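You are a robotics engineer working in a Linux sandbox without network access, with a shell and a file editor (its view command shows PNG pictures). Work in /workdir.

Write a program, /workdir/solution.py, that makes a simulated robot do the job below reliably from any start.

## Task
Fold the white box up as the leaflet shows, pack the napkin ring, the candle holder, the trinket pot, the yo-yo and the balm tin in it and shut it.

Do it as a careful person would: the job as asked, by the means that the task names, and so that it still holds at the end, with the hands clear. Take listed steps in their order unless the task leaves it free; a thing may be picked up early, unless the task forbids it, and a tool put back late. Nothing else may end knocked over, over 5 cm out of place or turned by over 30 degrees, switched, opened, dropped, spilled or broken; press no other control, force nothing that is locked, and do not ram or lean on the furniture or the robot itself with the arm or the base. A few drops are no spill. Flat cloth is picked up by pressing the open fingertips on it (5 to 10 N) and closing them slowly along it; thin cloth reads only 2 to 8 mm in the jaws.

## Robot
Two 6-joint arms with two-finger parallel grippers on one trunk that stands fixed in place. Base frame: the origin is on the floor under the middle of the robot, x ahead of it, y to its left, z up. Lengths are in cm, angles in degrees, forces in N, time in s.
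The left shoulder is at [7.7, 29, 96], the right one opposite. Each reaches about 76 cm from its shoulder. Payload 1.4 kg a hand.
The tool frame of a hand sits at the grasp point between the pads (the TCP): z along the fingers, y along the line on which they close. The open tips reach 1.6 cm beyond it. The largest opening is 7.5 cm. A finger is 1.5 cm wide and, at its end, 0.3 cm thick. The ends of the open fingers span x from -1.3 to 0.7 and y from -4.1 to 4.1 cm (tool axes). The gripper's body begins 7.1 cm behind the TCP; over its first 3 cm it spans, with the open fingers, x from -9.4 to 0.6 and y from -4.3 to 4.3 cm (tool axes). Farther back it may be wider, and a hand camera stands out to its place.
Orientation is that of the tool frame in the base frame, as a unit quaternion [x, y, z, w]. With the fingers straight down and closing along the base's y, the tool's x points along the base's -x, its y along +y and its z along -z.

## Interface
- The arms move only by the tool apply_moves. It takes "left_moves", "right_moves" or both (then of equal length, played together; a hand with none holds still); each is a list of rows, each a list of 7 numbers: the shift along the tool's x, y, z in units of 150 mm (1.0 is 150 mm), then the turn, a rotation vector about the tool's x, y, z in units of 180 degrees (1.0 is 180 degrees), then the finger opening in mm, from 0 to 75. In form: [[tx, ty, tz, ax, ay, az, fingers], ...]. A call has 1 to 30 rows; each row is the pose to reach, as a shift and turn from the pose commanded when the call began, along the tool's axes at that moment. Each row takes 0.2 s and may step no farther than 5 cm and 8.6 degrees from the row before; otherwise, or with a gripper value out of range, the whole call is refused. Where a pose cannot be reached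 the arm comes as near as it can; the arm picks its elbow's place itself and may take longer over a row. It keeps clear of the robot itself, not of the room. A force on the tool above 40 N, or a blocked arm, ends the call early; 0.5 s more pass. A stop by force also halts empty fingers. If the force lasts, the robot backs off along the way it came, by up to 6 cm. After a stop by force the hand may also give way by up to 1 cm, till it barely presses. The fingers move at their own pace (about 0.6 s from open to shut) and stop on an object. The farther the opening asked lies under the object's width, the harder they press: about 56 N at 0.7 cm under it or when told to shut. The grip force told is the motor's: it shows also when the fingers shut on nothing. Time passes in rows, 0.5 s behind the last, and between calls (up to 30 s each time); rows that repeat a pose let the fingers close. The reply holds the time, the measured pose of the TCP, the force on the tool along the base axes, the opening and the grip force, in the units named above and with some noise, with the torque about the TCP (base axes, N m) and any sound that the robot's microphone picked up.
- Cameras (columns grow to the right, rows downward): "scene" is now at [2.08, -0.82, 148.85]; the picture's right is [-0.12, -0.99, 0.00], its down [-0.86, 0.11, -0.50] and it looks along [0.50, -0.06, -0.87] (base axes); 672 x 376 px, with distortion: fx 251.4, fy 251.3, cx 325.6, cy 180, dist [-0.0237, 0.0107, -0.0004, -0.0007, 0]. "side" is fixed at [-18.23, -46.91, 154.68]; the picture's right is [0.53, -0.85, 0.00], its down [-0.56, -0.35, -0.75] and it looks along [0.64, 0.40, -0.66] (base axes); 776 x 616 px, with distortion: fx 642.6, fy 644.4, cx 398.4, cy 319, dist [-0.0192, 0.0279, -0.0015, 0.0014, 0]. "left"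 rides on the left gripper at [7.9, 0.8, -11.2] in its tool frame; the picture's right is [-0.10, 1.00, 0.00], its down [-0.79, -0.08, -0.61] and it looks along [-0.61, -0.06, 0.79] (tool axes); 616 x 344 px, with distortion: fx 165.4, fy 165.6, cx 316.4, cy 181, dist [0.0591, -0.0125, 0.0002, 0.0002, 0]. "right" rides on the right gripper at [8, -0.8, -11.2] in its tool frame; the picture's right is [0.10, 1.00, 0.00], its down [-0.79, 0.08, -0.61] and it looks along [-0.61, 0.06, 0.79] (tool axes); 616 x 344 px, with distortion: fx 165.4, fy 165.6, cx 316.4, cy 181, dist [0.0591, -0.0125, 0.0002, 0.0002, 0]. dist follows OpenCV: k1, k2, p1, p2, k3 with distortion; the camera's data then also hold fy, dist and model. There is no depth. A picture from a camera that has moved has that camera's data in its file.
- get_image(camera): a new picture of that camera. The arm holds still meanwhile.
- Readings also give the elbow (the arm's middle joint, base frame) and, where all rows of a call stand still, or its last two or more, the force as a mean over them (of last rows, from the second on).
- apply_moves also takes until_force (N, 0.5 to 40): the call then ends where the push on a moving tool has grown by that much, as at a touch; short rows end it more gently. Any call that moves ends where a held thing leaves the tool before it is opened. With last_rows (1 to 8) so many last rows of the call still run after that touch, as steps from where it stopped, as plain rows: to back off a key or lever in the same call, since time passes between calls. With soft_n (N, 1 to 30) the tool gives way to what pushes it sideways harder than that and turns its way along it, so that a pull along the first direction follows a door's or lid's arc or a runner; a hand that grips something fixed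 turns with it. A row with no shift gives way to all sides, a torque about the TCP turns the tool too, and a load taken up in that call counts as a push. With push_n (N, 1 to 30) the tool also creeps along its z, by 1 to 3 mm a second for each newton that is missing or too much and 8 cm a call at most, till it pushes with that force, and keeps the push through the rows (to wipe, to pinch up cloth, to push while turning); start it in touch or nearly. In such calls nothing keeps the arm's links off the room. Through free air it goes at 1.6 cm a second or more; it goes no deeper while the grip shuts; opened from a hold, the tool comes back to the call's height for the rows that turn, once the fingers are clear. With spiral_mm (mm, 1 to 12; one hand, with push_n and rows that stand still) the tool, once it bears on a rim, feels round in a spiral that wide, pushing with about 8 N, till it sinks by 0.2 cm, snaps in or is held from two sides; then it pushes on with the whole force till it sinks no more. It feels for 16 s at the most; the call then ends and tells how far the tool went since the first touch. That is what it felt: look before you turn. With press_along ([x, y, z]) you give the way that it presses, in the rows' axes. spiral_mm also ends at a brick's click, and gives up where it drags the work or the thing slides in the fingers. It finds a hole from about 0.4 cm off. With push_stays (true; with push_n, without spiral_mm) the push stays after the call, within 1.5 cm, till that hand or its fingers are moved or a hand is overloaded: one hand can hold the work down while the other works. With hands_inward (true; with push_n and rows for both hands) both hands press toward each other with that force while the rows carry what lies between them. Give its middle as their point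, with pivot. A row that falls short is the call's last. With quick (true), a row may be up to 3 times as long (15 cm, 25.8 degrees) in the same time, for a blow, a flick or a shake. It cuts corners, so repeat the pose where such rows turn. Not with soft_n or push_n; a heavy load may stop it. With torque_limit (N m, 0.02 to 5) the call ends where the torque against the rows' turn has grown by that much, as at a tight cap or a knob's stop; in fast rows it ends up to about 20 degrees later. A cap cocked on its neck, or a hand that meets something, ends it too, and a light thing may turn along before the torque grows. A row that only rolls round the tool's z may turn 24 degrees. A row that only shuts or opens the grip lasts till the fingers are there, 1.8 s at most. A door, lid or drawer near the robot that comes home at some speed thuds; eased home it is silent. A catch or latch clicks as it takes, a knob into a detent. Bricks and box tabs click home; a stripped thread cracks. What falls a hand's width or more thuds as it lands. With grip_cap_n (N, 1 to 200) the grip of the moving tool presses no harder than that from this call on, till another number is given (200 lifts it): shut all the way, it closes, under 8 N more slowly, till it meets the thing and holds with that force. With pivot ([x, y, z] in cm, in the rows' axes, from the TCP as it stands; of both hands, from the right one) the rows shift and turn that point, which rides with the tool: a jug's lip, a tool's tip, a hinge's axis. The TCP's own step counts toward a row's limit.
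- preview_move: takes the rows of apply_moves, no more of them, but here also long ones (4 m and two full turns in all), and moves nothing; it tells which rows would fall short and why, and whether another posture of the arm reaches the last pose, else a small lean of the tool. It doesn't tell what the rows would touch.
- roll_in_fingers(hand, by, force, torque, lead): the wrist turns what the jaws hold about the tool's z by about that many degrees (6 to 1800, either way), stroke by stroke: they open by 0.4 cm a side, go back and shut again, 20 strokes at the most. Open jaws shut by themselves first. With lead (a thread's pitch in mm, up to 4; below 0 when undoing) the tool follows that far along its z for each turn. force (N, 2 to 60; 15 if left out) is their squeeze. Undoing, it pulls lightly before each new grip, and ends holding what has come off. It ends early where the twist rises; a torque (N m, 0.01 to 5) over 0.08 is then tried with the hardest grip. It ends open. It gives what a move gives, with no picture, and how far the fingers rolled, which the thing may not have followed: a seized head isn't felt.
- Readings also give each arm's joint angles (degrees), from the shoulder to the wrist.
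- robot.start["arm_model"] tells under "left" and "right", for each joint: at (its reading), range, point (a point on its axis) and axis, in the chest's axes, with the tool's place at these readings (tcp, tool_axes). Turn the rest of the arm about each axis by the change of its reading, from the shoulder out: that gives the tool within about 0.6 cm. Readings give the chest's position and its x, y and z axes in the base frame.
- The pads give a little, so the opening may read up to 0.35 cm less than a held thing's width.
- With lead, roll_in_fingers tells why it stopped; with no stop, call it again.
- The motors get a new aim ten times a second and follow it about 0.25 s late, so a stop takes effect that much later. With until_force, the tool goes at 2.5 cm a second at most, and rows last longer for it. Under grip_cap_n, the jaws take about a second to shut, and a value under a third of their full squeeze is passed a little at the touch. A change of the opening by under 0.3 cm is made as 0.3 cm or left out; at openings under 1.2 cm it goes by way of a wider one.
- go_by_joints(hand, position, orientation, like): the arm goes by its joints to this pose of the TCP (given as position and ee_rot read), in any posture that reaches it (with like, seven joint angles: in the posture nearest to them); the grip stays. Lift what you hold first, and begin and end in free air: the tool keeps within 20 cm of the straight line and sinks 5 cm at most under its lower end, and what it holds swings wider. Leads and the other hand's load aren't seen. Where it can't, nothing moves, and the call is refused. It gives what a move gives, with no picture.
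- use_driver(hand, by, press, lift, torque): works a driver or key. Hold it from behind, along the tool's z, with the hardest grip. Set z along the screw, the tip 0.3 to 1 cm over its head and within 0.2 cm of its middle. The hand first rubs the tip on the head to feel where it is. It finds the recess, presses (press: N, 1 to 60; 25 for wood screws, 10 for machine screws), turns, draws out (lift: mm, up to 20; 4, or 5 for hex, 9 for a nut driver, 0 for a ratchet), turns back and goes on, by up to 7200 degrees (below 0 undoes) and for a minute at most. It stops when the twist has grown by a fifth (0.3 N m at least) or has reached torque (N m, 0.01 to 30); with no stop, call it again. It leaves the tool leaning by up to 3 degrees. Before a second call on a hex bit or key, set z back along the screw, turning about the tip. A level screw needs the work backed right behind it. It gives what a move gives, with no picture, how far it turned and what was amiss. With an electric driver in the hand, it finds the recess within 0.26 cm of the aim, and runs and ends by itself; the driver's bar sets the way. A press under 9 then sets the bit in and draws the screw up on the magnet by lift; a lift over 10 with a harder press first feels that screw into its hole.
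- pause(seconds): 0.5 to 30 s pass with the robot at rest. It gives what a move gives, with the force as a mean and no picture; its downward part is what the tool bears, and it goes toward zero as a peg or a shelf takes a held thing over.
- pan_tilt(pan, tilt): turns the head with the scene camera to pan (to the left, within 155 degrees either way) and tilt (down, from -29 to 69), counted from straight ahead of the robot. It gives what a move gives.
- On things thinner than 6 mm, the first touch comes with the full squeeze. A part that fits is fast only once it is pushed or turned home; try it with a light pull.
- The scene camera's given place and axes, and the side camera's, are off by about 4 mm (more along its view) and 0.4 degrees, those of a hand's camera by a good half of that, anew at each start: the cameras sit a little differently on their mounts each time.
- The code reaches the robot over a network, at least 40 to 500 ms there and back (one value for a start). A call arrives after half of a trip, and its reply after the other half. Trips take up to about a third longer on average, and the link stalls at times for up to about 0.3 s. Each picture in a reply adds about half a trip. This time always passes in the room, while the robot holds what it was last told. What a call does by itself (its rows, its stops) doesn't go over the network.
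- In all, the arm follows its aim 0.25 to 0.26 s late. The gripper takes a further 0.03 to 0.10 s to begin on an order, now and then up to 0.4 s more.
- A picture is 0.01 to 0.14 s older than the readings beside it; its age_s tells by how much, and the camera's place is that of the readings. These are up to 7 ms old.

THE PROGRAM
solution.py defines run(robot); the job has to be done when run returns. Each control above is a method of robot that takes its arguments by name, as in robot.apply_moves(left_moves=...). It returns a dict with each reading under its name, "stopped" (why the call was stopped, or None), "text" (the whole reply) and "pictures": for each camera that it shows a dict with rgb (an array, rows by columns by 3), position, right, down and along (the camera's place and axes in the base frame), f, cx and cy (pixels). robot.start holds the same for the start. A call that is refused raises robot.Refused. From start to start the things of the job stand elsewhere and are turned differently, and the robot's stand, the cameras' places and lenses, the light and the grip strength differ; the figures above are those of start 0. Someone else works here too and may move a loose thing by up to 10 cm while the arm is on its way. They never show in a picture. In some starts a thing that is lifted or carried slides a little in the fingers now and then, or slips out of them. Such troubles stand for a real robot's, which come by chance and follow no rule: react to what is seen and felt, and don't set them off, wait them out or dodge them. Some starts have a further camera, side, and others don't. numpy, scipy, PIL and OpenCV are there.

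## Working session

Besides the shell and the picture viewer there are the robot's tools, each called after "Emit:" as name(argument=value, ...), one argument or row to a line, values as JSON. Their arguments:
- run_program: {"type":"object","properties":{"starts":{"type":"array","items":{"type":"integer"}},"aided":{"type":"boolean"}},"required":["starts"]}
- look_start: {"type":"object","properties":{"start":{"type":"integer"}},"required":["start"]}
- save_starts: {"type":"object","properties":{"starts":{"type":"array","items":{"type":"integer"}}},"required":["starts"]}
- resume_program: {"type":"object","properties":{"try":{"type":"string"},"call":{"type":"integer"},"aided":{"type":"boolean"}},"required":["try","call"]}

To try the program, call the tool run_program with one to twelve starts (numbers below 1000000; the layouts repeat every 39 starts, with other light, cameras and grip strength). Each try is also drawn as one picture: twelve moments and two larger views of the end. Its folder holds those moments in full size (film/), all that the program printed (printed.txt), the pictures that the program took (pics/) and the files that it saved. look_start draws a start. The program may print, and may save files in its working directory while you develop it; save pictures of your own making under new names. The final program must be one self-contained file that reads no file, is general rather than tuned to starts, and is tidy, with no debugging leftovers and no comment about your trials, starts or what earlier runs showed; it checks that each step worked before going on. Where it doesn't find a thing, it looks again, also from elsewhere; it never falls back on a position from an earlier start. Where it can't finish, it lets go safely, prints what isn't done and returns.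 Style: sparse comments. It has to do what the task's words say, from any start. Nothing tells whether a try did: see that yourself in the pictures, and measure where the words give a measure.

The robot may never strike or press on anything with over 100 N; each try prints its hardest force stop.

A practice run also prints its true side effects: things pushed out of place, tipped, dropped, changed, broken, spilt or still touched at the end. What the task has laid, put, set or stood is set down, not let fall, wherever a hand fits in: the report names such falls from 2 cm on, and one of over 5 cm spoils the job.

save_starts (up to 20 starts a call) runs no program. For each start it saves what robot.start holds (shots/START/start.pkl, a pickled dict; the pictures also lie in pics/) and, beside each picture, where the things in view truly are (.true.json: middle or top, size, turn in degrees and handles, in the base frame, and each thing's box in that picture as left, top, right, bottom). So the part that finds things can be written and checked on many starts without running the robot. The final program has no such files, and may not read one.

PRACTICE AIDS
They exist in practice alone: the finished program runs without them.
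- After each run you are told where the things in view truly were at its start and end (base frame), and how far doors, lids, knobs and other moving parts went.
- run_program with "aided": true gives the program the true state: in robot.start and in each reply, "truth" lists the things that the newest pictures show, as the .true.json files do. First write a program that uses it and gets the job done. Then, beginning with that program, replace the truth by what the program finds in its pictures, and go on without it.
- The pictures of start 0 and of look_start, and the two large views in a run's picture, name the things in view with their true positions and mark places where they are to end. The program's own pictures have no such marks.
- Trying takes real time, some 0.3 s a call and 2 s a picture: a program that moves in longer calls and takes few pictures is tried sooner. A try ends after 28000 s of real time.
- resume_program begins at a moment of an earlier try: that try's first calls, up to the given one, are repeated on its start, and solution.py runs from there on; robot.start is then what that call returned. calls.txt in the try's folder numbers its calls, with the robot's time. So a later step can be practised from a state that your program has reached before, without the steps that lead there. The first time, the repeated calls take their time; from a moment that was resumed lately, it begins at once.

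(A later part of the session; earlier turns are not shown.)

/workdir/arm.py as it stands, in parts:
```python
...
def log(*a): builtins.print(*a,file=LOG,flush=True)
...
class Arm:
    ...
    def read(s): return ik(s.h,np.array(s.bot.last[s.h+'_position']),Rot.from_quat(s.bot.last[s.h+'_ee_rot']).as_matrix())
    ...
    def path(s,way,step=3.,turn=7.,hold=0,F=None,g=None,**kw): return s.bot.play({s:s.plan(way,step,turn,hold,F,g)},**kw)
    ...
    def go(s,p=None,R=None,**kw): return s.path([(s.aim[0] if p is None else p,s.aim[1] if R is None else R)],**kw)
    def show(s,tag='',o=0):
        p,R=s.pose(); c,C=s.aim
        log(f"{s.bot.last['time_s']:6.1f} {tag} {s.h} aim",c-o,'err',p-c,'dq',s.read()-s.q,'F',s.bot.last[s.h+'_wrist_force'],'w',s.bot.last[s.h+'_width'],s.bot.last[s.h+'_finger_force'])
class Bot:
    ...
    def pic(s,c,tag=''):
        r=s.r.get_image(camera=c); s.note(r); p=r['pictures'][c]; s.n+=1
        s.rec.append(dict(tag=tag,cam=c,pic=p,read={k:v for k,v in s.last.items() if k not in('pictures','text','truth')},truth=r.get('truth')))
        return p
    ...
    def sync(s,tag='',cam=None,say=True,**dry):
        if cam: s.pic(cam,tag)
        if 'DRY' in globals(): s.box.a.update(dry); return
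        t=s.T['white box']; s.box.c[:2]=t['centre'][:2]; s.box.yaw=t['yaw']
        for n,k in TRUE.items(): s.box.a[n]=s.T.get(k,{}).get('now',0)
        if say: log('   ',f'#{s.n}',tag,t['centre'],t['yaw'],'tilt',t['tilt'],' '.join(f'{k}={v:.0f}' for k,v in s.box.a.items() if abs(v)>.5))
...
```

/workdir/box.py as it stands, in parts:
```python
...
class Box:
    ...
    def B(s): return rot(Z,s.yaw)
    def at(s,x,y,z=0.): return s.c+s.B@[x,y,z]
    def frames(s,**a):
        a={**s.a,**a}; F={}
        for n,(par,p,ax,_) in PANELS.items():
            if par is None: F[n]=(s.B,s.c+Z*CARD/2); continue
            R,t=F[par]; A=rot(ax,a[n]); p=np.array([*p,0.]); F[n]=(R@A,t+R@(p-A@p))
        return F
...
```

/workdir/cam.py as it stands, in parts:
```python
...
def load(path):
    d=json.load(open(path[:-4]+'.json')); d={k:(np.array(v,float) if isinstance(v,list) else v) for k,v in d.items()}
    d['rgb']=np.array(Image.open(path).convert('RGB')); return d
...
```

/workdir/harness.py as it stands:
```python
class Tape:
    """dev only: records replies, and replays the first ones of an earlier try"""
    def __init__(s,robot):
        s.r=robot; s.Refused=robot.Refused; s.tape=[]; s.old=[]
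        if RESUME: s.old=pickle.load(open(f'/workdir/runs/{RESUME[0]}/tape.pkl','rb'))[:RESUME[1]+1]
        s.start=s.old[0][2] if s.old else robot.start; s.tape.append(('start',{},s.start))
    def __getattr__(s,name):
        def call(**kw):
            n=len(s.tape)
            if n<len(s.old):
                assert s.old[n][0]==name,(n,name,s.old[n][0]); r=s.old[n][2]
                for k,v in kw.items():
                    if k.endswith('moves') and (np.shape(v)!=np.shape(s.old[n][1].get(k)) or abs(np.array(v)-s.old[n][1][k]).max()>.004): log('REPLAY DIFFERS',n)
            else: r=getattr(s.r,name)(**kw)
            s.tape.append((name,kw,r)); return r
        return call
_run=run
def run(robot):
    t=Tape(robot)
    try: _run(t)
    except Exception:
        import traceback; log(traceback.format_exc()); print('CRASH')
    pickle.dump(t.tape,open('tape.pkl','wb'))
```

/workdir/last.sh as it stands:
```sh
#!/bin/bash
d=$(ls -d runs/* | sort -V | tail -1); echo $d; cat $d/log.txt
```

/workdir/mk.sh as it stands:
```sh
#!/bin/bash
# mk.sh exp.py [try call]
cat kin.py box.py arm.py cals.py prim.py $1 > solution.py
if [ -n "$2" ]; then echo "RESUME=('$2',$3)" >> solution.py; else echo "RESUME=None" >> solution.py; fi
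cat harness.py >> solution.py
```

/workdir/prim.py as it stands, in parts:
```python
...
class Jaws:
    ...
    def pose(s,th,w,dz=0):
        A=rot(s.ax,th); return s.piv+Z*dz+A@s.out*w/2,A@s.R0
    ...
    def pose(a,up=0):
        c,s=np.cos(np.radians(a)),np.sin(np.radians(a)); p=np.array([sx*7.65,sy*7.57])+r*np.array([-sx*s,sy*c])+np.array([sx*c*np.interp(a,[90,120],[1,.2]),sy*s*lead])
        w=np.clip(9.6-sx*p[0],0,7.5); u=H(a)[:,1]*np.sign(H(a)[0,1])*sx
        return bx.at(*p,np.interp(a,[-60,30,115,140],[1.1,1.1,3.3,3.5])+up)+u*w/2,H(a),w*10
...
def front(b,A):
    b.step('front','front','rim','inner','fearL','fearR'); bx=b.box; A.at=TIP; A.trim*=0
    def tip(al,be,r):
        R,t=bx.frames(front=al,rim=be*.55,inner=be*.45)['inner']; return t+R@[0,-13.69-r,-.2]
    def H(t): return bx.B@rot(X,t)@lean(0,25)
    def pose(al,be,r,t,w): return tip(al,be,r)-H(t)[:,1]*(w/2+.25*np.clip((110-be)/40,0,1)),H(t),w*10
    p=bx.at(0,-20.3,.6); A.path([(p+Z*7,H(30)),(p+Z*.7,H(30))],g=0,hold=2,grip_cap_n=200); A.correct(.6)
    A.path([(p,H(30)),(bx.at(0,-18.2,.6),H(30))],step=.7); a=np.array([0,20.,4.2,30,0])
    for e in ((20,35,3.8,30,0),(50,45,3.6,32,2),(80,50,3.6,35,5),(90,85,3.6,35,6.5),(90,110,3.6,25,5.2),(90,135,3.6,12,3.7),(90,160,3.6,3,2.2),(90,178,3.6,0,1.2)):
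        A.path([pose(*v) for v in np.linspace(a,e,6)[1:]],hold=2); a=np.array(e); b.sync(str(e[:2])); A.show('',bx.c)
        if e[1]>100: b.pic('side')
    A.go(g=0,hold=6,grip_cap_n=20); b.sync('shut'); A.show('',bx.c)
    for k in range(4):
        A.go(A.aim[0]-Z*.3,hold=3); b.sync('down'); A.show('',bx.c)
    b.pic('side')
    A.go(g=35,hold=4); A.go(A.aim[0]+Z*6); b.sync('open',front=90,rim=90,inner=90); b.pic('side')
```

View /workdir/v/a.png

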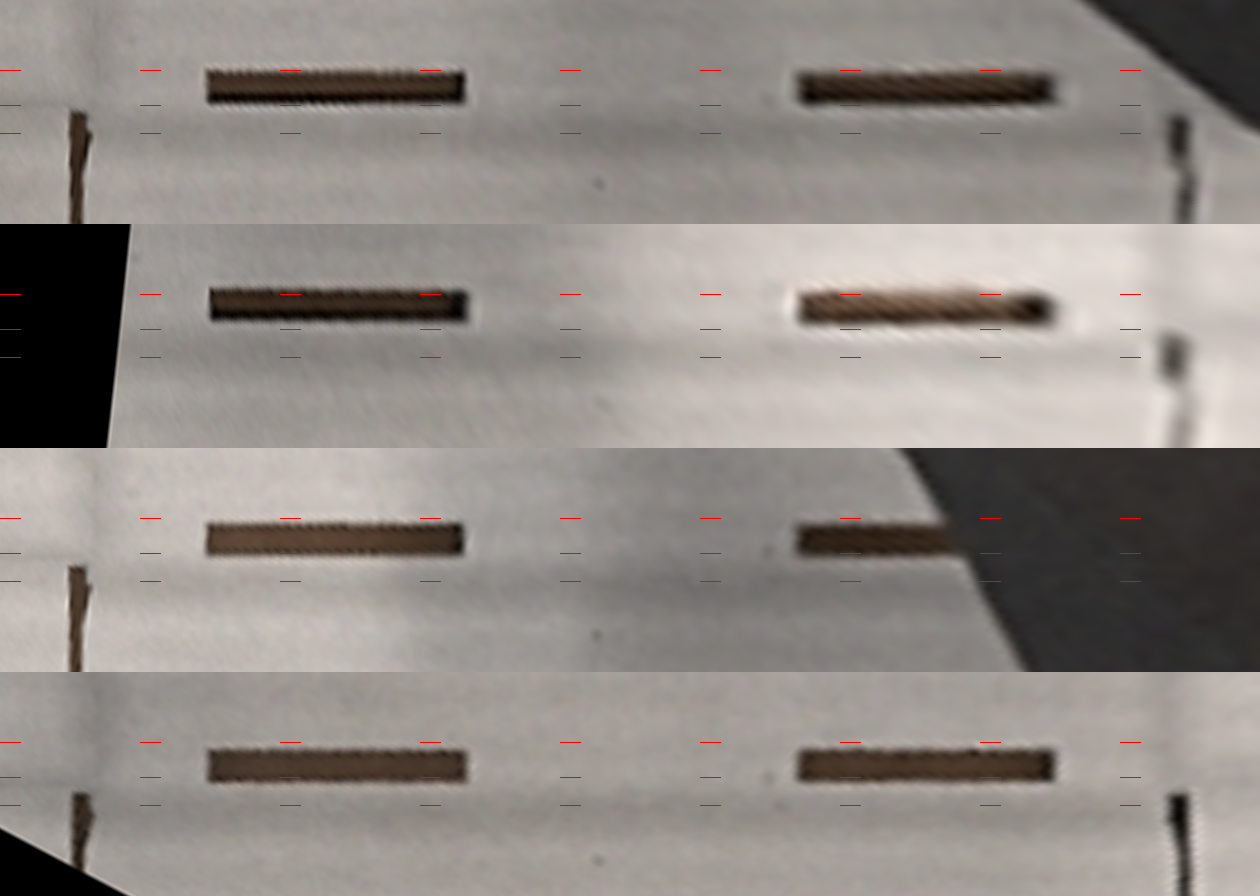

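```bash
cd /workdir && python3 - <<'E'
s=open('prim.py').read()
i=s.index("    for e in ((20,35,3.8,30,0)")
s=s[:i]+"""    for e in ((20,35,3.8,30,0),(50,45,3.6,32,2),(80,50,3.6,35,5),(90,85,3.6,35,6.5),(90,110,3.6,25,5.2),(90,135,3.3,12,3.7)):
        A.path([pose(*v) for v in np.linspace(a,e,6)[1:]],hold=2,**({'grip_cap_n':12} if e[1]>120 else {})); a=np.array(e); b.sync(str(e[:2])); A.show('',bx.c)
    A.path([(bx.at(0,-6.6,2.8),H(5),37),(bx.at(0,-7.1,2.7),H(2),0),(bx.at(0,-7.6,2.6),H(0),0)],step=.2,hold=6); b.sync('shut'); A.show('',bx.c)
    for k in range(4):
        A.go(A.aim[0]-Z*.45,hold=3); b.sync('down'); A.show('',bx.c)
    b.pic('side')
    A.go(g=35,hold=4); A.go(A.aim[0]+Z*6); b.sync('open',front=90,rim=90,inner=90); b.pic('side')
"""
open('prim.py','w').write(s)
s=open('harness.py').read()
E
python3 - <<'E'
import pickle
t=pickle.load(open('/workdir/runs/028_start28/tape.pkl','rb'))
for i in range(114,125): print(i,t[i][0],t[i][2].get('right_width'))
E
./mk.sh e23.py 028_start28 122
```

```text
114 apply_moves 6.01
115 apply_moves 6.01
116 apply_moves 0.0
117 apply_moves 0.0
118 apply_moves 0.0
119 apply_moves 1.98
120 apply_moves 5.06
121 apply_moves 6.51
122 apply_moves 5.17
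123 get_image None
124 apply_moves 3.67
```

Emit:
resume_program(
  try="028_start28",
  call=122,
  aided=true,
)

```text
start 28: the program ran to its end; ended at 275 s after 11 calls; force stops 0; side effects: gift box is still touched; gift box inner is still touched; picture: runs/030_start28/film.png
truly, at the start (base frame, cm): white box middle [40.3, 21.9, 74.1], turned 8.0 degrees; napkin ring middle [40.8, -13.0, 75.0], turned -77.0 degrees; white box inside top [40.3, 22.1, 74.3], turned 8.0 degrees; candle holder middle [39.6, -25.4, 75.0], turned 97.0 degrees; trinket pot middle [32.2, -9.9, 75.1], turned 38.0 degrees; yo-yo middle [55.7, -17.6, 75.1], turned -125.0 degrees; balm tin middle [47.3, -5.2, 74.9], turned -77.0 degrees; white box left front ear middle [31.6, 10.2, 74.1], turned to -0.0 degrees (shut 90.0, open 0.0); white box left side middle [30.2, 20.6, 74.1], turned to -0.0 degrees (shut 90.0, open 0.0); white box front wall middle [41.7, 11.6, 74.1], turned to -0.0 degrees (shut 90.0, open 0.0); white box wall top middle [42.1, 8.7, 74.1], turned to -0.0 degrees (shut 90.0, open 0.0); white box inner wall middle [42.5, 5.9, 74.1], turned to -0.0 degrees (shut 90.0, open 0.0); white box left back ear middle [28.8, 30.9, 74.1], turned to 0.0 degrees (shut 90.0, open 0.0); white box back wall middle [38.9, 32.3, 74.1], turned to -0.0 degrees (shut 90.0, open 0.0); white box right front ear middle [51.8, 12.9, 74.1], turned to -0.0 degrees (shut 90.0, open 0.0); white box right side middle [50.4, 23.3, 74.1], turned to -0.0 degrees (shut 90.0, open 0.0)
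truly, at the end (base frame, cm): white box middle [38.3, 19.4, 74.1], turned 6.0 degrees; napkin ring middle [40.8, -13.0, 75.0], turned -77.0 degrees; white box inside top [38.3, 19.6, 74.3], turned 6.0 degrees; candle holder middle [39.6, -25.4, 75.0], turned 97.0 degrees; trinket pot middle [32.2, -9.9, 75.1], turned 38.0 degrees; yo-yo middle [55.7, -17.6, 75.1], turned -125.0 degrees; balm tin middle [47.3, -5.2, 74.9], turned -77.0 degrees; white box inner wall middle [39.1, 12.3, 79.6], turned to 68.9 degrees (shut 90.0, open 0.0); white box wall top middle [39.4, 9.7, 79.2], turned to 40.6 degrees (shut 90.0, open 0.0); white box front wall middle [39.3, 10.6, 76.5], turned to 67.4 degrees (shut 90.0, open 0.0); white box left back ear middle [32.6, 26.5, 76.8], turned to 87.9 degrees (shut 90.0, open 0.0); white box left front ear middle [34.4, 11.3, 76.8], turned to 88.4 degrees (shut 90.0, open 0.0); white box back wall middle [37.1, 29.8, 74.2], turned to 0.3 degrees (shut 90.0, open 0.0); white box right back ear middle [42.2, 27.5, 76.7], turned to 88.9 degrees (shut 90.0, open 0.0); white box right front ear middle [43.9, 12.4, 76.7], turned to 89.5 degrees (shut 90.0, open 0.0); white box left side middle [30.6, 18.5, 76.7], turned to 87.8 degrees (shut 90.0, open 0.0)
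truly, parts that move: white box left front ear turns from 90 (shut) to 0 (open) degrees: -0 at the start, -0 to 90.1 on the way, 88.4 at the end; white box left side turns from 90 (shut) to 0 (open) degrees: -0 at the start, -0 to 88.3 on the way, 87.8 at the end; white box front wall turns from 90 (shut) to 0 (open) degrees: -0 at the start, -0 to 90.5 on the way, 67.4 at the end; white box wall top turns from 90 (shut) to 0 (open) degrees: -0 at the start, -0 to 68.8 on the way, 40.6 at the end; white box inner wall turns from 90 (shut) to 0 (open) degrees: -0 at the start, -0 to 111.7 on the way, 68.9 at the end; white box left back ear turns from 90 (shut) to 0 (open) degrees: 0 at the start, 0 to 88 on the way, 87.9 at the end; white box back wall turns from 90 (shut) to 0 (open) degrees: -0 at the start, -0 to 0.3 on the way, 0.3 at the end; white box right front ear turns from 90 (shut) to 0 (open) degrees: -0 at the start, -0 to 90.8 on the way, 89.5 at the end
```

```bash
cd /workdir && ./last.sh | tail -18
```

```text
 253.7  right aim [ 1.06 -8.61  7.14] err [ 0.01  0.06 -0.25] dq [ 0.13  0.48 -0.47  0.32  0.22 -0.22] F [-5.1, -4.7, 3.3] w 5.06 0.7
    #121 (90, 85) [38.3, 19.4, 74.1] 7.0 tilt 0 front=90 rim=38 inner=52 sideL=88 fearL=90 bearL=88 sideR=90 fearR=90 bearR=89
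 255.9  right aim [ 0.81 -6.58  4.29] err [ 0.14  0.19 -0.09] dq [ 0.11  0.35 -0.04 -0.86  0.27  0.08] F [-3.8, -4.8, 4.2] w 6.51 0.1
    #122 (90, 110) [38.3, 19.4, 74.1] 7.0 tilt 0 front=90 rim=49 inner=57 sideL=88 fearL=90 bearL=88 sideR=90 fearR=90 bearR=89
 258.0  right aim [ 0.76 -6.18  3.46] err [0.38 0.41 0.18] dq [ 0.04  0.26 -0.34 -1.04  0.24  0.28] F [-3.8, -5.9, 4.7] w 5.17 1.3
    #123 (90, 135) [38.3, 19.4, 74.1] 7.0 tilt 0 front=90 rim=62 inner=72 sideL=88 fearL=90 bearL=88 sideR=90 fearR=90 bearR=89
 260.8  right aim [ 0.8  -6.54  2.88] err [0.42 0.29 0.01] dq [ 0.01  0.21 -0.03 -1.25  0.53  0.13] F [-2.9, -6.2, 5.4] w 3.56 0.5
    #124 shut [38.3, 19.4, 74.1] 7.0 tilt 0 front=90 rim=68 inner=112 sideL=88 fearL=90 bearL=88 sideR=90 fearR=90 bearR=89
 264.4  right aim [ 0.93 -7.54  2.6 ] err [ 0.38  0.08 -0.11] dq [ 0.06  0.53 -0.59 -0.3   1.    0.05] F [2.1, 1.5, 5.1] w 0.9 10.4
    #125 down [38.3, 19.4, 74.1] 7.0 tilt 0 front=90 rim=68 inner=112 sideL=88 fearL=90 bearL=88 sideR=90 fearR=90 bearR=89
 265.9  right aim [ 0.93 -7.54  2.15] err [0.41 0.04 0.19] dq [ 0.08  0.34 -0.92  0.32  1.24  0.05] F [-3.9, -4.2, 11.3] w 0.9 9.3
    #126 down [38.3, 19.4, 74.1] 7.0 tilt 0 front=90 rim=68 inner=112 sideL=88 fearL=90 bearL=88 sideR=90 fearR=90 bearR=89
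 267.5  right aim [ 0.93 -7.54  1.7 ] err [ 0.46 -0.01  0.53] dq [ 0.07  0.01 -1.08  0.8   1.38 -0.1 ] F [-1.3, -3.1, 14.9] w 0.9 10.4
    #127 down [38.3, 19.4, 74.1] 7.0 tilt 0 front=90 rim=69 inner=111 sideL=88 fearL=90 bearL=88 sideR=90 fearR=90 bearR=89
 269.1  right aim [ 0.93 -7.54  1.25] err [ 0.48 -0.    0.58] dq [ 0.14 -0.05 -1.04  0.76  1.64 -0.08] F [-2.4, -2.8, 15.5] w 0.92 10.8
    #128 down [38.3, 19.4, 74.1] 7.0 tilt 0 front=90 rim=69 inner=111 sideL=88 fearL=90 bearL=88 sideR=90 fearR=90 bearR=89
 270.7  right aim [ 0.93 -7.54  0.8 ] err [ 0.6  -0.01  0.63] dq [ 0.12 -0.04 -1.13  0.75  1.91 -0.05] F [-2.6, -1.9, 15.8] w 0.92 11.0
    #131 open [38.3, 19.4, 74.1] 6.0 tilt 0 front=72 rim=40 inner=67 sideL=88 fearL=89 bearL=88 sideR=90 fearR=90 bearR=89
```

```bash
cd /workdir && python3 - <<'E'
s=open('prim.py').read()
i=s.index("    A.path([(bx.at(0,-6.6,2.8)")
s=s[:i]+"""    def say(t): b.sync(say=False); log(t,*[f'{n} {bx.a[n]}' for n in('front','rim','inner','sideL','sideR','fearL','fearR')],'w',b.last[A.h+'_width'],b.last[A.h+'_finger_force'],b.last[A.h+'_wrist_force'],A.pose()[0]-bx.c)
    for w in (3,2.5,2,1.6,1.3):
        A.path([(bx.at(0,-8.1+w/2,2.8),H(0),w*10)],step=.2,hold=3); say(w)
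    for cap in (3,4,5,6,8):
        A.go(A.aim[0]-Z*.15,g=0,hold=8,grip_cap_n=cap); say(cap)
    for cap in (5,3,2):
        A.go(A.aim[0]-Z*.15,g=0,hold=8,grip_cap_n=cap); say(cap)
    b.pic('side')
    A.go(g=35,hold=4); A.go(A.aim[0]+Z*6); b.sync('open',front=90,rim=90,inner=90); b.pic('side')
"""
open('prim.py','w').write(s)
E
./mk.sh e23.py 030_start28 123
```

```text
(no output)
```

Emit:
resume_program(
  try="030_start28",
  call=123,
  aided=true,
)

```text
start 28: the program ran to its end; ended at 296 s after 18 calls; force stops 0; side effects: none; picture: runs/031_start28/film.png
truly, at the start (base frame, cm): white box middle [40.3, 21.9, 74.1], turned 8.0 degrees; napkin ring middle [40.8, -13.0, 75.0], turned -77.0 degrees; white box inside top [40.3, 22.1, 74.3], turned 8.0 degrees; candle holder middle [39.6, -25.4, 75.0], turned 97.0 degrees; trinket pot middle [32.2, -9.9, 75.1], turned 38.0 degrees; yo-yo middle [55.7, -17.6, 75.1], turned -125.0 degrees; balm tin middle [47.3, -5.2, 74.9], turned -77.0 degrees; white box left front ear middle [31.6, 10.2, 74.1], turned to -0.0 degrees (shut 90.0, open 0.0); white box left side middle [30.2, 20.6, 74.1], turned to -0.0 degrees (shut 90.0, open 0.0); white box front wall middle [41.7, 11.6, 74.1], turned to -0.0 degrees (shut 90.0, open 0.0); white box wall top middle [42.1, 8.7, 74.1], turned to -0.0 degrees (shut 90.0, open 0.0); white box inner wall middle [42.5, 5.9, 74.1], turned to -0.0 degrees (shut 90.0, open 0.0); white box left back ear middle [28.8, 30.9, 74.1], turned to 0.0 degrees (shut 90.0, open 0.0); white box back wall middle [38.9, 32.3, 74.1], turned to -0.0 degrees (shut 90.0, open 0.0); white box right front ear middle [51.8, 12.9, 74.1], turned to -0.0 degrees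 (shut 90.0, open 0.0); white box right side middle [50.4, 23.3, 74.1], turned to -0.0 degrees (shut 90.0, open 0.0)
truly, at the end (base frame, cm): white box middle [38.4, 19.1, 74.2], turned 6.0 degrees; napkin ring middle [40.8, -13.0, 75.0], turned -77.0 degrees; white box inside top [38.4, 19.3, 74.3], turned 6.0 degrees; candle holder middle [39.6, -25.4, 75.0], turned 97.0 degrees; trinket pot middle [32.2, -9.9, 75.1], turned 38.0 degrees; yo-yo middle [55.7, -17.6, 75.1], turned -125.0 degrees; balm tin middle [47.3, -5.2, 74.9], turned -77.0 degrees; white box inner wall middle [39.2, 10.5, 79.8], turned to 66.0 degrees (shut 90.0, open 0.0); white box left back ear middle [32.8, 26.3, 76.8], turned to 87.7 degrees (shut 90.0, open 0.0); white box wall top middle [39.5, 8.2, 78.5], turned to 39.6 degrees (shut 90.0, open 0.0); white box back wall middle [37.4, 29.6, 74.2], turned to -0.0 degrees (shut 90.0, open 0.0); white box right back ear middle [42.5, 27.2, 76.7], turned to 88.7 degrees (shut 90.0, open 0.0); white box front wall middle [39.3, 9.7, 76.2], turned to 51.9 degrees (shut 90.0, open 0.0); white box left front ear middle [34.3, 11.1, 76.8], turned to 88.5 degrees (shut 90.0, open 0.0); white box right front ear middle [43.8, 12.0, 76.7], turned to 89.4 degrees (shut 90.0, open 0.0); white box left side middle [30.7, 18.4, 76.7], turned to 87.8 degrees (shut 90.0, open 0.0)
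truly, parts that move: white box left front ear turns from 90 (shut) to 0 (open) degrees: -0 at the start, -0 to 90.1 on the way, 88.5 at the end; white box left side turns from 90 (shut) to 0 (open) degrees: -0 at the start, -0 to 88.4 on the way, 87.8 at the end; white box front wall turns from 90 (shut) to 0 (open) degrees: -0 at the start, -0 to 90.5 on the way, 51.9 at the end; white box wall top turns from 90 (shut) to 0 (open) degrees: -0 at the start, -0 to 70.3 on the way, 39.6 at the end; white box inner wall turns from 90 (shut) to 0 (open) degrees: -0 at the start, -0 to 110.9 on the way, 66 at the end; white box left back ear turns from 90 (shut) to 0 (open) degrees: 0 at the start, 0 to 88 on the way, 87.7 at the end; white box back wall turns from 90 (shut) to 0 (open) degrees: -0 at the start, -0.1 to 1.2 on the way, -0 at the end; white box right front ear turns from 90 (shut) to 0 (open) degrees: -0 at the start, -0 to 90.3 on the way, 89.4 at the end
```

```bash
cd /workdir && ./last.sh | tail -22
```

```text
    #121 (90, 85) [38.3, 19.4, 74.1] 7.0 tilt 0 front=90 rim=38 inner=52 sideL=88 fearL=90 bearL=88 sideR=90 fearR=90 bearR=89
 255.9  right aim [ 0.81 -6.58  4.29] err [ 0.14  0.19 -0.09] dq [ 0.11  0.35 -0.04 -0.86  0.27  0.08] F [-3.8, -4.8, 4.2] w 6.51 0.1
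    #122 (90, 110) [38.3, 19.4, 74.1] 7.0 tilt 0 front=90 rim=49 inner=57 sideL=88 fearL=90 bearL=88 sideR=90 fearR=90 bearR=89
 258.0  right aim [ 0.76 -6.18  3.46] err [0.38 0.41 0.18] dq [ 0.04  0.26 -0.34 -1.04  0.24  0.28] F [-3.8, -5.9, 4.7] w 5.17 1.3
    #123 (90, 135) [38.3, 19.4, 74.1] 7.0 tilt 0 front=90 rim=62 inner=72 sideL=88 fearL=90 bearL=88 sideR=90 fearR=90 bearR=89
 260.8  right aim [ 0.8  -6.54  2.88] err [0.42 0.29 0.01] dq [ 0.01  0.21 -0.03 -1.25  0.53  0.13] F [-2.9, -6.2, 5.4] w 3.56 0.5
3 front 90.1 rim 67.6 inner 81.0 sideL 88.2 sideR 89.7 fearL 89.7 fearR 90.2 w 2.88 3.3 [0.7, -0.4, 3.7] [ 1.22 -6.51  2.57]
  !! {} stopped in row 3 (right hand): the held thing left the tool; the commanded pose is now the measured one
2.5 front 90.4 rim 70.0 inner 86.8 sideL 88.4 sideR 89.7 fearL 89.9 fearR 90.2 w 2.4 1.5 [-0.4, 0.8, 0.6] [ 1.34 -6.76  2.46]
2 front 89.6 rim 70.3 inner 93.7 sideL 88.3 sideR 89.7 fearL 89.6 fearR 90.2 w 1.89 3.3 [5.0, 5.2, -4.8] [ 1.18 -6.95  2.7 ]
1.6 front 89.4 rim 70.3 inner 97.2 sideL 88.3 sideR 89.7 fearL 89.6 fearR 90.2 w 1.65 3.1 [3.5, 2.4, 0.0] [ 1.29 -7.02  2.8 ]
  !! {} stopped in row 3 (right hand): the held thing left the tool; the commanded pose is now the measured one
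1.3 front 89.6 rim 69.4 inner 105.7 sideL 88.3 sideR 89.7 fearL 89.6 fearR 89.6 w 1.19 2.4 [2.7, 2.8, -1.7] [ 1.16 -7.41  2.8 ]
3 front 89.6 rim 69.4 inner 105.9 sideL 88.3 sideR 89.7 fearL 89.6 fearR 89.6 w 1.17 2.8 [-4.0, -6.6, 0.3] [ 1.27 -7.48  2.69]
4 front 89.6 rim 69.3 inner 105.9 sideL 88.3 sideR 89.7 fearL 89.6 fearR 89.6 w 1.17 2.2 [-3.2, -4.9, 0.4] [ 1.33 -7.46  2.6 ]
5 front 90.0 rim 69.1 inner 110.9 sideL 88.3 sideR 89.7 fearL 89.6 fearR 89.6 w 0.9 8.2 [-3.6, -4.7, 0.0] [ 1.26 -7.56  2.53]
6 front 90.0 rim 69.1 inner 110.9 sideL 88.3 sideR 89.7 fearL 89.6 fearR 89.6 w 0.9 8.3 [-0.7, -1.9, 1.8] [ 1.24 -7.53  2.49]
8 front 90.0 rim 69.1 inner 110.9 sideL 88.3 sideR 89.7 fearL 89.6 fearR 89.6 w 0.9 8.6 [-3.6, -5.7, 3.9] [ 1.19 -7.51  2.4 ]
5 front 90.0 rim 69.1 inner 110.9 sideL 88.3 sideR 89.7 fearL 89.6 fearR 89.6 w 0.9 8.7 [0.4, 1.3, 6.6] [ 1.2  -7.54  2.39]
3 front 90.0 rim 69.0 inner 110.8 sideL 88.3 sideR 89.7 fearL 89.6 fearR 89.6 w 0.92 4.2 [-4.5, -6.9, 5.0] [ 1.4  -7.61  2.23]
2 front 90.0 rim 69.0 inner 110.8 sideL 88.3 sideR 89.7 fearL 89.6 fearR 89.6 w 0.92 3.8 [-5.8, -7.1, 7.1] [ 1.42 -7.66  2.18]
    #139 open [38.4, 19.1, 74.2] 6.0 tilt 0 front=52 rim=40 inner=66 sideL=88 fearL=88 bearL=88 sideR=90 fearR=89 bearR=89
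```

```bash
cd /workdir && python3 - <<'E'
s=open('prim.py').read()
i=s.index("    for e in ((20,35,3.8,30,0)")
s=s[:i]+"""    def say(t): b.sync(say=False); log(t,*[f'{n} {bx.a[n]}' for n in('front','rim','inner','sideL','sideR','fearL','fearR')],'w',b.last[A.h+'_width'],b.last[A.h+'_finger_force'],b.last[A.h+'_wrist_force'],bx.B.T@(A.pose()[0]-bx.c))
    for e in ((20,35,3.8,30,0),(50,40,2.8,30,0),(85,45,1.8,28,2.)):
        A.path([pose(*v) for v in np.linspace(a,e,6)[1:]],hold=2,grip_cap_n=10); a=np.array(e); say(e)
    def clip(y,z,t,w): return bx.at(0,-7.9+y,z)-H(t)[:,1]*w/2,H(t),w*10
    for v,f in(((1.7,6.2,25,2.6),2),((1.8,5.3,20,2.6),6),((1.8,4.4,12,2.5),8),((1.8,3.2,4,2.2),5)):
        A.path([clip(*v)],step=.3,hold=2,F=[0,0,-f]); say(v)
    A.path([clip(1.5,2.8,2,1.8),(bx.at(0,-7.6,1.4),H(0),0)],step=.25,hold=4); say('shut')
    A.go(g=35,hold=4); A.go(A.aim[0]+Z*6,F=[0,0,0]); say('open'); b.pic('side')
"""
open('prim.py','w').write(s)
E
./mk.sh e23.py 028_start28 117
```

```text
(no output)
```

Emit:
resume_program(
  try="028_start28",
  call=117,
  aided=true,
)

```text
start 28: the program ran to its end; ended at 268 s after 12 calls; force stops 1, the hardest at 41 N; side effects: gift box is still touched; picture: runs/032_start28/film.png
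truly, at the start (base frame, cm): white box middle [40.3, 21.9, 74.1], turned 8.0 degrees; napkin ring middle [40.8, -13.0, 75.0], turned -77.0 degrees; white box inside top [40.3, 22.1, 74.3], turned 8.0 degrees; candle holder middle [39.6, -25.4, 75.0], turned 97.0 degrees; trinket pot middle [32.2, -9.9, 75.1], turned 38.0 degrees; yo-yo middle [55.7, -17.6, 75.1], turned -125.0 degrees; balm tin middle [47.3, -5.2, 74.9], turned -77.0 degrees; white box left front ear middle [31.6, 10.2, 74.1], turned to -0.0 degrees (shut 90.0, open 0.0); white box left side middle [30.2, 20.6, 74.1], turned to -0.0 degrees (shut 90.0, open 0.0); white box front wall middle [41.7, 11.6, 74.1], turned to -0.0 degrees (shut 90.0, open 0.0); white box wall top middle [42.1, 8.7, 74.1], turned to -0.0 degrees (shut 90.0, open 0.0); white box inner wall middle [42.5, 5.9, 74.1], turned to -0.0 degrees (shut 90.0, open 0.0); white box left back ear middle [28.8, 30.9, 74.1], turned to 0.0 degrees (shut 90.0, open 0.0); white box back wall middle [38.9, 32.3, 74.1], turned to -0.0 degrees (shut 90.0, open 0.0); white box right front ear middle [51.8, 12.9, 74.1], turned to -0.0 degrees (shut 90.0, open 0.0); white box right side middle [50.4, 23.3, 74.1], turned to -0.0 degrees (shut 90.0, open 0.0)
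truly, at the end (base frame, cm): white box middle [38.3, 19.4, 74.1], turned 7.0 degrees; napkin ring middle [40.8, -13.0, 75.0], turned -77.0 degrees; white box inside top [38.3, 19.6, 74.3], turned 7.0 degrees; candle holder middle [39.6, -25.4, 75.0], turned 97.0 degrees; trinket pot middle [32.2, -9.9, 75.1], turned 38.0 degrees; yo-yo middle [55.7, -17.6, 75.1], turned -125.0 degrees; balm tin middle [47.3, -5.2, 74.9], turned -77.0 degrees; white box left back ear middle [32.6, 26.5, 76.8], turned to 88.0 degrees (shut 90.0, open 0.0); white box inner wall middle [39.6, 8.9, 81.1], turned to 48.1 degrees (shut 90.0, open 0.0); white box back wall middle [37.1, 29.8, 74.2], turned to 0.1 degrees (shut 90.0, open 0.0); white box right back ear middle [42.3, 27.6, 76.7], turned to 88.9 degrees (shut 90.0, open 0.0); white box wall top middle [39.6, 8.3, 78.5], turned to 8.6 degrees (shut 90.0, open 0.0); white box left side middle [30.6, 18.5, 76.7], turned to 87.8 degrees (shut 90.0, open 0.0); white box right side middle [46.0, 20.3, 76.7], turned to 89.3 degrees (shut 90.0, open 0.0); white box left front ear middle [34.4, 11.3, 76.8], turned to 88.4 degrees (shut 90.0, open 0.0); white box front wall middle [39.4, 10.0, 76.2], turned to 51.7 degrees (shut 90.0, open 0.0)
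truly, parts that move: white box left front ear turns from 90 (shut) to 0 (open) degrees: -0 at the start, -0 to 109.5 on the way, 88.4 at the end; white box left side turns from 90 (shut) to 0 (open) degrees: -0 at the start, -0 to 87.8 on the way, 87.8 at the end; white box front wall turns from 90 (shut) to 0 (open) degrees: -0 at the start, -0 to 91.2 on the way, 51.7 at the end; white box wall top turns from 90 (shut) to 0 (open) degrees: -0 at the start, -0 to 21.8 on the way, 8.6 at the end; white box inner wall turns from 90 (shut) to 0 (open) degrees: -0 at the start, -0 to 90.2 on the way, 48.1 at the end; white box left back ear turns from 90 (shut) to 0 (open) degrees: 0 at the start, 0 to 88 on the way, 88 at the end; white box back wall turns from 90 (shut) to 0 (open) degrees: -0 at the start, -0 to 0.2 on the way, 0.1 at the end; white box right front ear turns from 90 (shut) to 0 (open) degrees: -0 at the start, -0 to 109.5 on the way, 90.2 at the end
```

```bash
cd /workdir && ./last.sh | tail -14
```

```text
  140 > 137.8 side 79.4 [-7.7, -5.6, 1.5]
  pinch > 165.3 side 91.3 [-7.3, -5.8, -0.3] 1.54 0.1
    #114 ear [38.3, 19.4, 74.1] 6.0 tilt 0 inner=18 sideL=88 fearL=88 bearL=88 sideR=90 fearR=91 bearR=89
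== front #115
(20, 35, 3.8, 30, 0) front 14.0 rim 8.3 inner 33.5 sideL 87.7 sideR 89.7 fearL 88.4 fearR 90.8 w 0.0 39.9 [1.8, -1.2, -4.9] [ -0.32 -16.16   4.63]
(50, 40, 2.8, 30, 0) front 37.1 rim 13.5 inner 44.9 sideL 87.7 sideR 89.7 fearL 88.4 fearR 90.2 w 0.0 40.2 [-3.4, -7.7, 2.6] [ -0.   -12.42   6.76]
(85, 45, 1.8, 28, 2.0) front 84.7 rim 12.5 inner 46.7 sideL 87.7 sideR 89.7 fearL 89.1 fearR 90.2 w 2.05 0.8 [-4.4, -5.3, 5.3] [ 0.23 -7.44  7.11]
(1.7, 6.2, 25, 2.6) front 90.6 rim 18.0 inner 53.8 sideL 87.7 sideR 89.7 fearL 90.3 fearR 90.5 w 2.71 3.0 [-4.8, -8.7, 10.7] [ 0.26 -6.83  6.11]
(1.8, 5.3, 20, 2.6) front 90.8 rim 18.0 inner 65.8 sideL 87.4 sideR 89.7 fearL 97.9 fearR 97.9 w 2.68 1.0 [-3.3, -6.4, 24.0] [ 0.26 -6.84  5.52]
(1.8, 4.4, 12, 2.5) front 91.2 rim 21.1 inner 72.3 sideL 87.2 sideR 89.7 fearL 109.4 fearR 109.5 w 2.62 0.1 [-5.5, -6.6, 28.2] [ 0.16 -6.88  4.85]
(1.8, 3.2, 4, 2.2) front 91.2 rim 21.8 inner 84.6 sideL 87.2 sideR 89.7 fearL 109.5 fearR 109.5 w 2.31 0.0 [-7.1, -6.4, 30.6] [ 0.25 -7.25  4.34]
  !! {} stopped in row 6 (right hand): the force on the tool passed its limit at 41 N (the readings are from after the stop); the commanded pose is now the measured one
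shut front 91.1 rim 19.6 inner 90.2 sideL 87.7 sideR 89.7 fearL 108.4 fearR 108.3 w 2.18 7.9 [-2.1, -0.5, 14.4] [ 0.56 -7.05  5.3 ]
open front 53.0 rim 8.6 inner 48.6 sideL 87.8 sideR 89.3 fearL 88.5 fearR 90.2 w 3.48 0.0 [0.7, 0.5, -2.3] [ 0.79 -6.57 10.36]
```

```bash
cd /workdir && python3 - <<'E'
s=open('prim.py').read()
i=s.index("    for e in ((20,35,3.8,30,0)")
s=s[:i]+"""    for e in ((20,35,3.8,30,0),(50,45,3.6,32,2),(80,50,3.6,35,5),(90,85,3.6,35,6.5)):
        A.path([pose(*v) for v in np.linspace(a,e,6)[1:]],hold=2); a=np.array(e); say(e)
    def clip(z,t,w): return bx.at(0,-8.1,z)+H(t)[:,1]*w/2,H(t),w*10
    for v,f in(((3.6,30,4.2),2),((3.9,25,3.0),3),((3.7,10,2.8),6),((2.9,3,2.7),6),((2.2,0,2.4),5)):
        A.path([clip(*v)],step=.3,hold=2,F=[0,0,-f],grip_cap_n=8); say(v)
    A.path([(bx.at(0,-7.3,1.8),H(0),0),(bx.at(0,-7.6,.9),H(0),0)],step=.2,hold=4); say('shut')
    A.go(g=35,hold=4); A.go(A.aim[0]+Z*6,F=[0,0,0]); say('open'); b.pic('side')
"""
open('prim.py','w').write(s)
E
./mk.sh e23.py 028_start28 121
```

```text
(no output)
```

Emit:
resume_program(
  try="028_start28",
  call=121,
  aided=true,
)

```text
start 28: the program ran to its end; ended at 273 s after 10 calls; force stops 0; side effects: gift box inner is still touched; picture: runs/033_start28/film.png
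truly, at the start (base frame, cm): white box middle [40.3, 21.9, 74.1], turned 8.0 degrees; napkin ring middle [40.8, -13.0, 75.0], turned -77.0 degrees; white box inside top [40.3, 22.1, 74.3], turned 8.0 degrees; candle holder middle [39.6, -25.4, 75.0], turned 97.0 degrees; trinket pot middle [32.2, -9.9, 75.1], turned 38.0 degrees; yo-yo middle [55.7, -17.6, 75.1], turned -125.0 degrees; balm tin middle [47.3, -5.2, 74.9], turned -77.0 degrees; white box left front ear middle [31.6, 10.2, 74.1], turned to -0.0 degrees (shut 90.0, open 0.0); white box left side middle [30.2, 20.6, 74.1], turned to -0.0 degrees (shut 90.0, open 0.0); white box front wall middle [41.7, 11.6, 74.1], turned to -0.0 degrees (shut 90.0, open 0.0); white box wall top middle [42.1, 8.7, 74.1], turned to -0.0 degrees (shut 90.0, open 0.0); white box inner wall middle [42.5, 5.9, 74.1], turned to -0.0 degrees (shut 90.0, open 0.0); white box left back ear middle [28.8, 30.9, 74.1], turned to 0.0 degrees (shut 90.0, open 0.0); white box back wall middle [38.9, 32.3, 74.1], turned to -0.0 degrees (shut 90.0, open 0.0); white box right front ear middle [51.8, 12.9, 74.1], turned to -0.0 degrees (shut 90.0, open 0.0); white box right side middle [50.4, 23.3, 74.1], turned to -0.0 degrees (shut 90.0, open 0.0)
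truly, at the end (base frame, cm): white box middle [38.4, 19.8, 74.2], turned 7.0 degrees; napkin ring middle [40.8, -13.0, 75.0], turned -77.0 degrees; white box inside top [38.3, 20.0, 74.3], turned 7.0 degrees; candle holder middle [39.6, -25.4, 75.0], turned 97.0 degrees; trinket pot middle [32.2, -9.9, 75.1], turned 38.0 degrees; yo-yo middle [55.7, -17.6, 75.1], turned -125.0 degrees; balm tin middle [47.3, -5.2, 74.9], turned -77.0 degrees; white box inner wall middle [39.2, 12.3, 80.0], turned to 72.3 degrees (shut 90.0, open 0.0); white box wall top middle [39.5, 9.8, 79.1], turned to 30.1 degrees (shut 90.0, open 0.0); white box left back ear middle [32.6, 26.9, 76.8], turned to 87.6 degrees (shut 90.0, open 0.0); white box front wall middle [39.4, 10.9, 76.5], turned to 64.6 degrees (shut 90.0, open 0.0); white box left front ear middle [34.4, 11.7, 76.8], turned to 88.4 degrees (shut 90.0, open 0.0); white box right back ear middle [42.3, 28.0, 76.7], turned to 88.6 degrees (shut 90.0, open 0.0); white box back wall middle [37.1, 30.2, 74.2], turned to -0.0 degrees (shut 90.0, open 0.0); white box right front ear middle [43.9, 12.8, 76.7], turned to 89.4 degrees (shut 90.0, open 0.0); white box left side middle [30.7, 18.9, 76.7], turned to 87.8 degrees (shut 90.0, open 0.0)
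truly, parts that move: white box left front ear turns from 90 (shut) to 0 (open) degrees: -0 at the start, -0 to 90.1 on the way, 88.4 at the end; white box left side turns from 90 (shut) to 0 (open) degrees: -0 at the start, -0 to 87.8 on the way, 87.8 at the end; white box front wall turns from 90 (shut) to 0 (open) degrees: -0 at the start, -0 to 90.5 on the way, 64.6 at the end; white box wall top turns from 90 (shut) to 0 (open) degrees: -0 at the start, -0 to 58.7 on the way, 30.1 at the end; white box inner wall turns from 90 (shut) to 0 (open) degrees: -0 at the start, -0 to 120.7 on the way, 72.3 at the end; white box left back ear turns from 90 (shut) to 0 (open) degrees: 0 at the start, 0 to 88 on the way, 87.6 at the end; white box back wall turns from 90 (shut) to 0 (open) degrees: -0 at the start, -0 to 4 on the way, -0 at the end; white box right front ear turns from 90 (shut) to 0 (open) degrees: -0 at the start, -0 to 90.8 on the way, 89.4 at the end
```

```bash
cd /workdir && ./last.sh | tail -12
```

```text
(50, 45, 3.6, 32, 2) front 39.9 rim 14.0 inner 47.4 sideL 87.7 sideR 89.7 fearL 88.4 fearR 90.8 w 1.98 0.1 [-5.5, -6.3, 2.8] [ -0.25 -12.81   7.12]
(80, 50, 3.6, 35, 5) front 85.5 rim 9.0 inner 38.7 sideL 87.7 sideR 89.7 fearL 89.2 fearR 90.2 w 5.06 0.7 [-5.1, -4.7, 3.3] [ 0.01 -8.62  6.89]
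(90, 85, 3.6, 35, 6.5) front 90.5 rim 37.8 inner 51.7 sideL 87.7 sideR 89.7 fearL 90.1 fearR 90.3 w 6.51 0.1 [-3.8, -4.8, 4.2] [ 0.17 -6.46  4.2 ]
(3.6, 30, 4.2) front 90.5 rim 38.9 inner 56.9 sideL 87.6 sideR 89.7 fearL 90.1 fearR 90.2 w 4.77 3.0 [-2.5, -4.3, 4.4] [ 0.37 -6.09  4.46]
  !! {} stopped in row 4 (right hand): the held thing left the tool; the commanded pose is now the measured one
(3.9, 25, 3.0) front 89.4 rim 45.3 inner 78.4 sideL 87.6 sideR 89.7 fearL 89.6 fearR 90.2 w 2.9 3.7 [-0.5, -0.7, 2.0] [ 0.35 -6.81  4.19]
  !! {} stopped in row 3 (right hand): the held thing left the tool; the commanded pose is now the measured one
(3.7, 10, 2.8) front 90.5 rim 47.5 inner 82.0 sideL 87.6 sideR 89.7 fearL 90.1 fearR 90.2 w 2.73 1.5 [2.9, 4.6, 2.8] [ 0.44 -6.81  4.15]
(2.9, 3, 2.7) front 90.5 rim 49.0 inner 94.8 sideL 87.6 sideR 89.7 fearL 90.0 fearR 90.2 w 2.73 1.9 [-1.7, -7.4, 5.1] [ 0.33 -6.64  3.2 ]
(2.2, 0, 2.4) front 90.4 rim 47.7 inner 108.4 sideL 87.6 sideR 89.7 fearL 89.9 fearR 90.2 w 2.35 1.5 [-3.1, -5.9, 3.8] [ 0.28 -6.82  2.39]
shut front 90.5 rim 58.7 inner 120.7 sideL 87.8 sideR 89.7 fearL 90.0 fearR 90.0 w 0.86 21.8 [1.9, 1.5, 12.7] [ 0.19 -7.61  1.16]
open front 80.3 rim 30.8 inner 79.9 sideL 87.8 sideR 89.7 fearL 88.7 fearR 89.5 w 3.48 0.2 [3.1, 4.5, -3.3] [-0.18 -6.81  6.86]
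```

```bash
cd /workdir && python3 - <<'E'
s=open('prim.py').read()
i=s.index("    for e in ((20,35,3.8,30,0)")
s=s[:i]+"""    def pose(al,ri,inn,r,t,w):
        R,o=bx.frames(front=al,rim=ri,inner=inn)['inner']; return o+R@[0,-13.69-r,-.2]-H(t)[:,1]*(w/2+.25*np.clip((110-ri-inn)/40,0,1)),H(t),w*10
    a=np.array([0,2,18.,4.2,30,0])
    for e in ((15,8,30,3.2,30,0),(50,10,35,2.2,35,1.5),(85,10,38,2,38,4.2),(90,35,48,2,38,4.2),(90,65,50,2,30,3.6),(90,92,52,2,20,2.8),(90,95,62,2.6,8,2.3)):
        A.path([pose(*v) for v in np.linspace(a,e,6)[1:]],hold=2,F=[0,0,-6*(e[1]>20)],grip_cap_n=8); a=np.array(e); say(e)
    A.path([(bx.at(0,-7.3,2.4),H(0),0),(bx.at(0,-7.6,1.4),H(0),0)],step=.2,hold=4); say('shut')
    A.go(g=35,hold=4); A.go(A.aim[0]+Z*6,F=[0,0,0]); say('open'); b.pic('side')
"""
open('prim.py','w').write(s)
E
./mk.sh e23.py 028_start28 117
```

```text
(no output)
```

Emit:
resume_program(
  try="028_start28",
  call=117,
  aided=true,
)

```text
start 28: the program ran to its end; ended at 270 s after 12 calls; force stops 0; side effects: gift box is still touched; gift box inner is still touched; picture: runs/034_start28/film.png
truly, at the start (base frame, cm): white box middle [40.3, 21.9, 74.1], turned 8.0 degrees; napkin ring middle [40.8, -13.0, 75.0], turned -77.0 degrees; white box inside top [40.3, 22.1, 74.3], turned 8.0 degrees; candle holder middle [39.6, -25.4, 75.0], turned 97.0 degrees; trinket pot middle [32.2, -9.9, 75.1], turned 38.0 degrees; yo-yo middle [55.7, -17.6, 75.1], turned -125.0 degrees; balm tin middle [47.3, -5.2, 74.9], turned -77.0 degrees; white box left front ear middle [31.6, 10.2, 74.1], turned to -0.0 degrees (shut 90.0, open 0.0); white box left side middle [30.2, 20.6, 74.1], turned to -0.0 degrees (shut 90.0, open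 0.0); white box front wall middle [41.7, 11.6, 74.1], turned to -0.0 degrees (shut 90.0, open 0.0); white box wall top middle [42.1, 8.7, 74.1], turned to -0.0 degrees (shut 90.0, open 0.0); white box inner wall middle [42.5, 5.9, 74.1], turned to -0.0 degrees (shut 90.0, open 0.0); white box left back ear middle [28.8, 30.9, 74.1], turned to 0.0 degrees (shut 90.0, open 0.0); white box back wall middle [38.9, 32.3, 74.1], turned to -0.0 degrees (shut 90.0, open 0.0); white box right front ear middle [51.8, 12.9, 74.1], turned to -0.0 degrees (shut 90.0, open 0.0); white box right side middle [50.4, 23.3, 74.1], turned to -0.0 degrees (shut 90.0, open 0.0)
truly, at the end (base frame, cm): white box middle [38.3, 19.4, 74.1], turned 6.0 degrees; napkin ring middle [40.8, -13.0, 75.0], turned -77.0 degrees; white box inside top [38.2, 19.6, 74.3], turned 6.0 degrees; candle holder middle [39.6, -25.4, 75.0], turned 97.0 degrees; trinket pot middle [32.2, -9.9, 75.1], turned 38.0 degrees; yo-yo middle [55.7, -17.6, 75.1], turned -125.0 degrees; balm tin middle [47.3, -5.2, 74.9], turned -77.0 degrees; white box inner wall middle [39.1, 12.0, 79.9], turned to 83.4 degrees (shut 90.0, open 0.0); white box wall top middle [39.4, 9.6, 79.2], turned to 21.2 degrees (shut 90.0, open 0.0); white box left back ear middle [32.5, 26.5, 76.8], turned to 87.9 degrees (shut 90.0, open 0.0); white box front wall middle [39.2, 10.5, 76.5], turned to 67.0 degrees (shut 90.0, open 0.0); white box back wall middle [37.1, 29.8, 74.2], turned to 0.2 degrees (shut 90.0, open 0.0); white box right back ear middle [42.2, 27.5, 76.7], turned to 88.8 degrees (shut 90.0, open 0.0); white box left front ear middle [34.3, 11.3, 76.8], turned to 88.4 degrees (shut 90.0, open 0.0); white box right front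 ear middle [43.8, 12.4, 76.7], turned to 89.5 degrees (shut 90.0, open 0.0); white box left side middle [30.6, 18.5, 76.7], turned to 87.8 degrees (shut 90.0, open 0.0)
truly, parts that move: white box left front ear turns from 90 (shut) to 0 (open) degrees: -0 at the start, -0 to 89.9 on the way, 88.4 at the end; white box left side turns from 90 (shut) to 0 (open) degrees: -0 at the start, -0 to 88.7 on the way, 87.8 at the end; white box front wall turns from 90 (shut) to 0 (open) degrees: -0 at the start, -0 to 90.5 on the way, 67 at the end; white box wall top turns from 90 (shut) to 0 (open) degrees: -0 at the start, -0 to 45.2 on the way, 21.2 at the end; white box inner wall turns from 90 (shut) to 0 (open) degrees: -0 at the start, -0 to 133.2 on the way, 83.4 at the end; white box left back ear turns from 90 (shut) to 0 (open) degrees: 0 at the start, 0 to 88 on the way, 87.9 at the end; white box back wall turns from 90 (shut) to 0 (open) degrees: -0 at the start, -0 to 0.2 on the way, 0.2 at the end; white box right front ear turns from 90 (shut) to 0 (open) degrees: -0 at the start, -0 to 90.8 on the way, 89.5 at the end
```

```bash
cd /workdir && ./last.sh | tail -12
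```

```text
  pinch > 165.3 side 91.3 [-7.3, -5.8, -0.3] 1.54 0.1
    #114 ear [38.3, 19.4, 74.1] 6.0 tilt 0 inner=18 sideL=88 fearL=88 bearL=88 sideR=90 fearR=91 bearR=89
== front #115
(15, 8, 30, 3.2, 30, 0) front 3.3 rim 9.9 inner 39.6 sideL 87.7 sideR 89.7 fearL 88.4 fearR 90.8 w 0.0 39.8 [1.4, -4.0, -2.6] [ -0.36 -16.52   3.39]
(50, 10, 35, 2.2, 35, 1.5) front 22.0 rim 14.2 inner 71.5 sideL 87.7 sideR 89.7 fearL 88.4 fearR 90.2 w 1.45 0.0 [-2.3, -4.0, 2.7] [ -0.31 -13.1    5.53]
(85, 10, 38, 2, 38, 4.2) front 65.6 rim 11.9 inner 79.4 sideL 87.7 sideR 89.7 fearL 88.4 fearR 90.2 w 4.18 0.0 [-4.6, -5.9, 4.6] [-0.15 -8.95  5.76]
(90, 35, 48, 2, 38, 4.2) front 78.3 rim 11.4 inner 99.1 sideL 87.7 sideR 89.7 fearL 88.5 fearR 90.2 w 4.2 0.8 [-1.6, -2.7, 5.0] [-0.17 -7.51  4.25]
(90, 65, 50, 2, 30, 3.6) front 89.2 rim 10.8 inner 113.3 sideL 87.7 sideR 89.7 fearL 89.5 fearR 90.2 w 3.63 0.8 [-3.7, -3.6, 4.7] [-0.11 -6.77  3.37]
(90, 92, 52, 2, 20, 2.8) front 89.8 rim 10.4 inner 132.6 sideL 87.7 sideR 89.7 fearL 89.6 fearR 90.2 w 2.71 0.8 [-3.7, -3.5, 4.4] [-0.07 -6.99  2.78]
(90, 95, 62, 2.6, 8, 2.3) front 90.5 rim 18.7 inner 133.2 sideL 88.1 sideR 89.7 fearL 89.9 fearR 90.2 w 2.33 3.6 [-4.9, -5.4, 9.1] [-0.08 -6.99  2.35]
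shut front 90.5 rim 45.2 inner 125.0 sideL 88.7 sideR 89.7 fearL 89.9 fearR 90.0 w 1.58 3.3 [0.1, 0.8, 7.3] [ 0.15 -7.47  0.8 ]
open front 70.4 rim 21.1 inner 81.5 sideL 88.0 sideR 89.7 fearL 88.7 fearR 89.5 w 3.5 0.0 [0.8, 1.9, -1.6] [ 0.36 -7.08  6.82]
```

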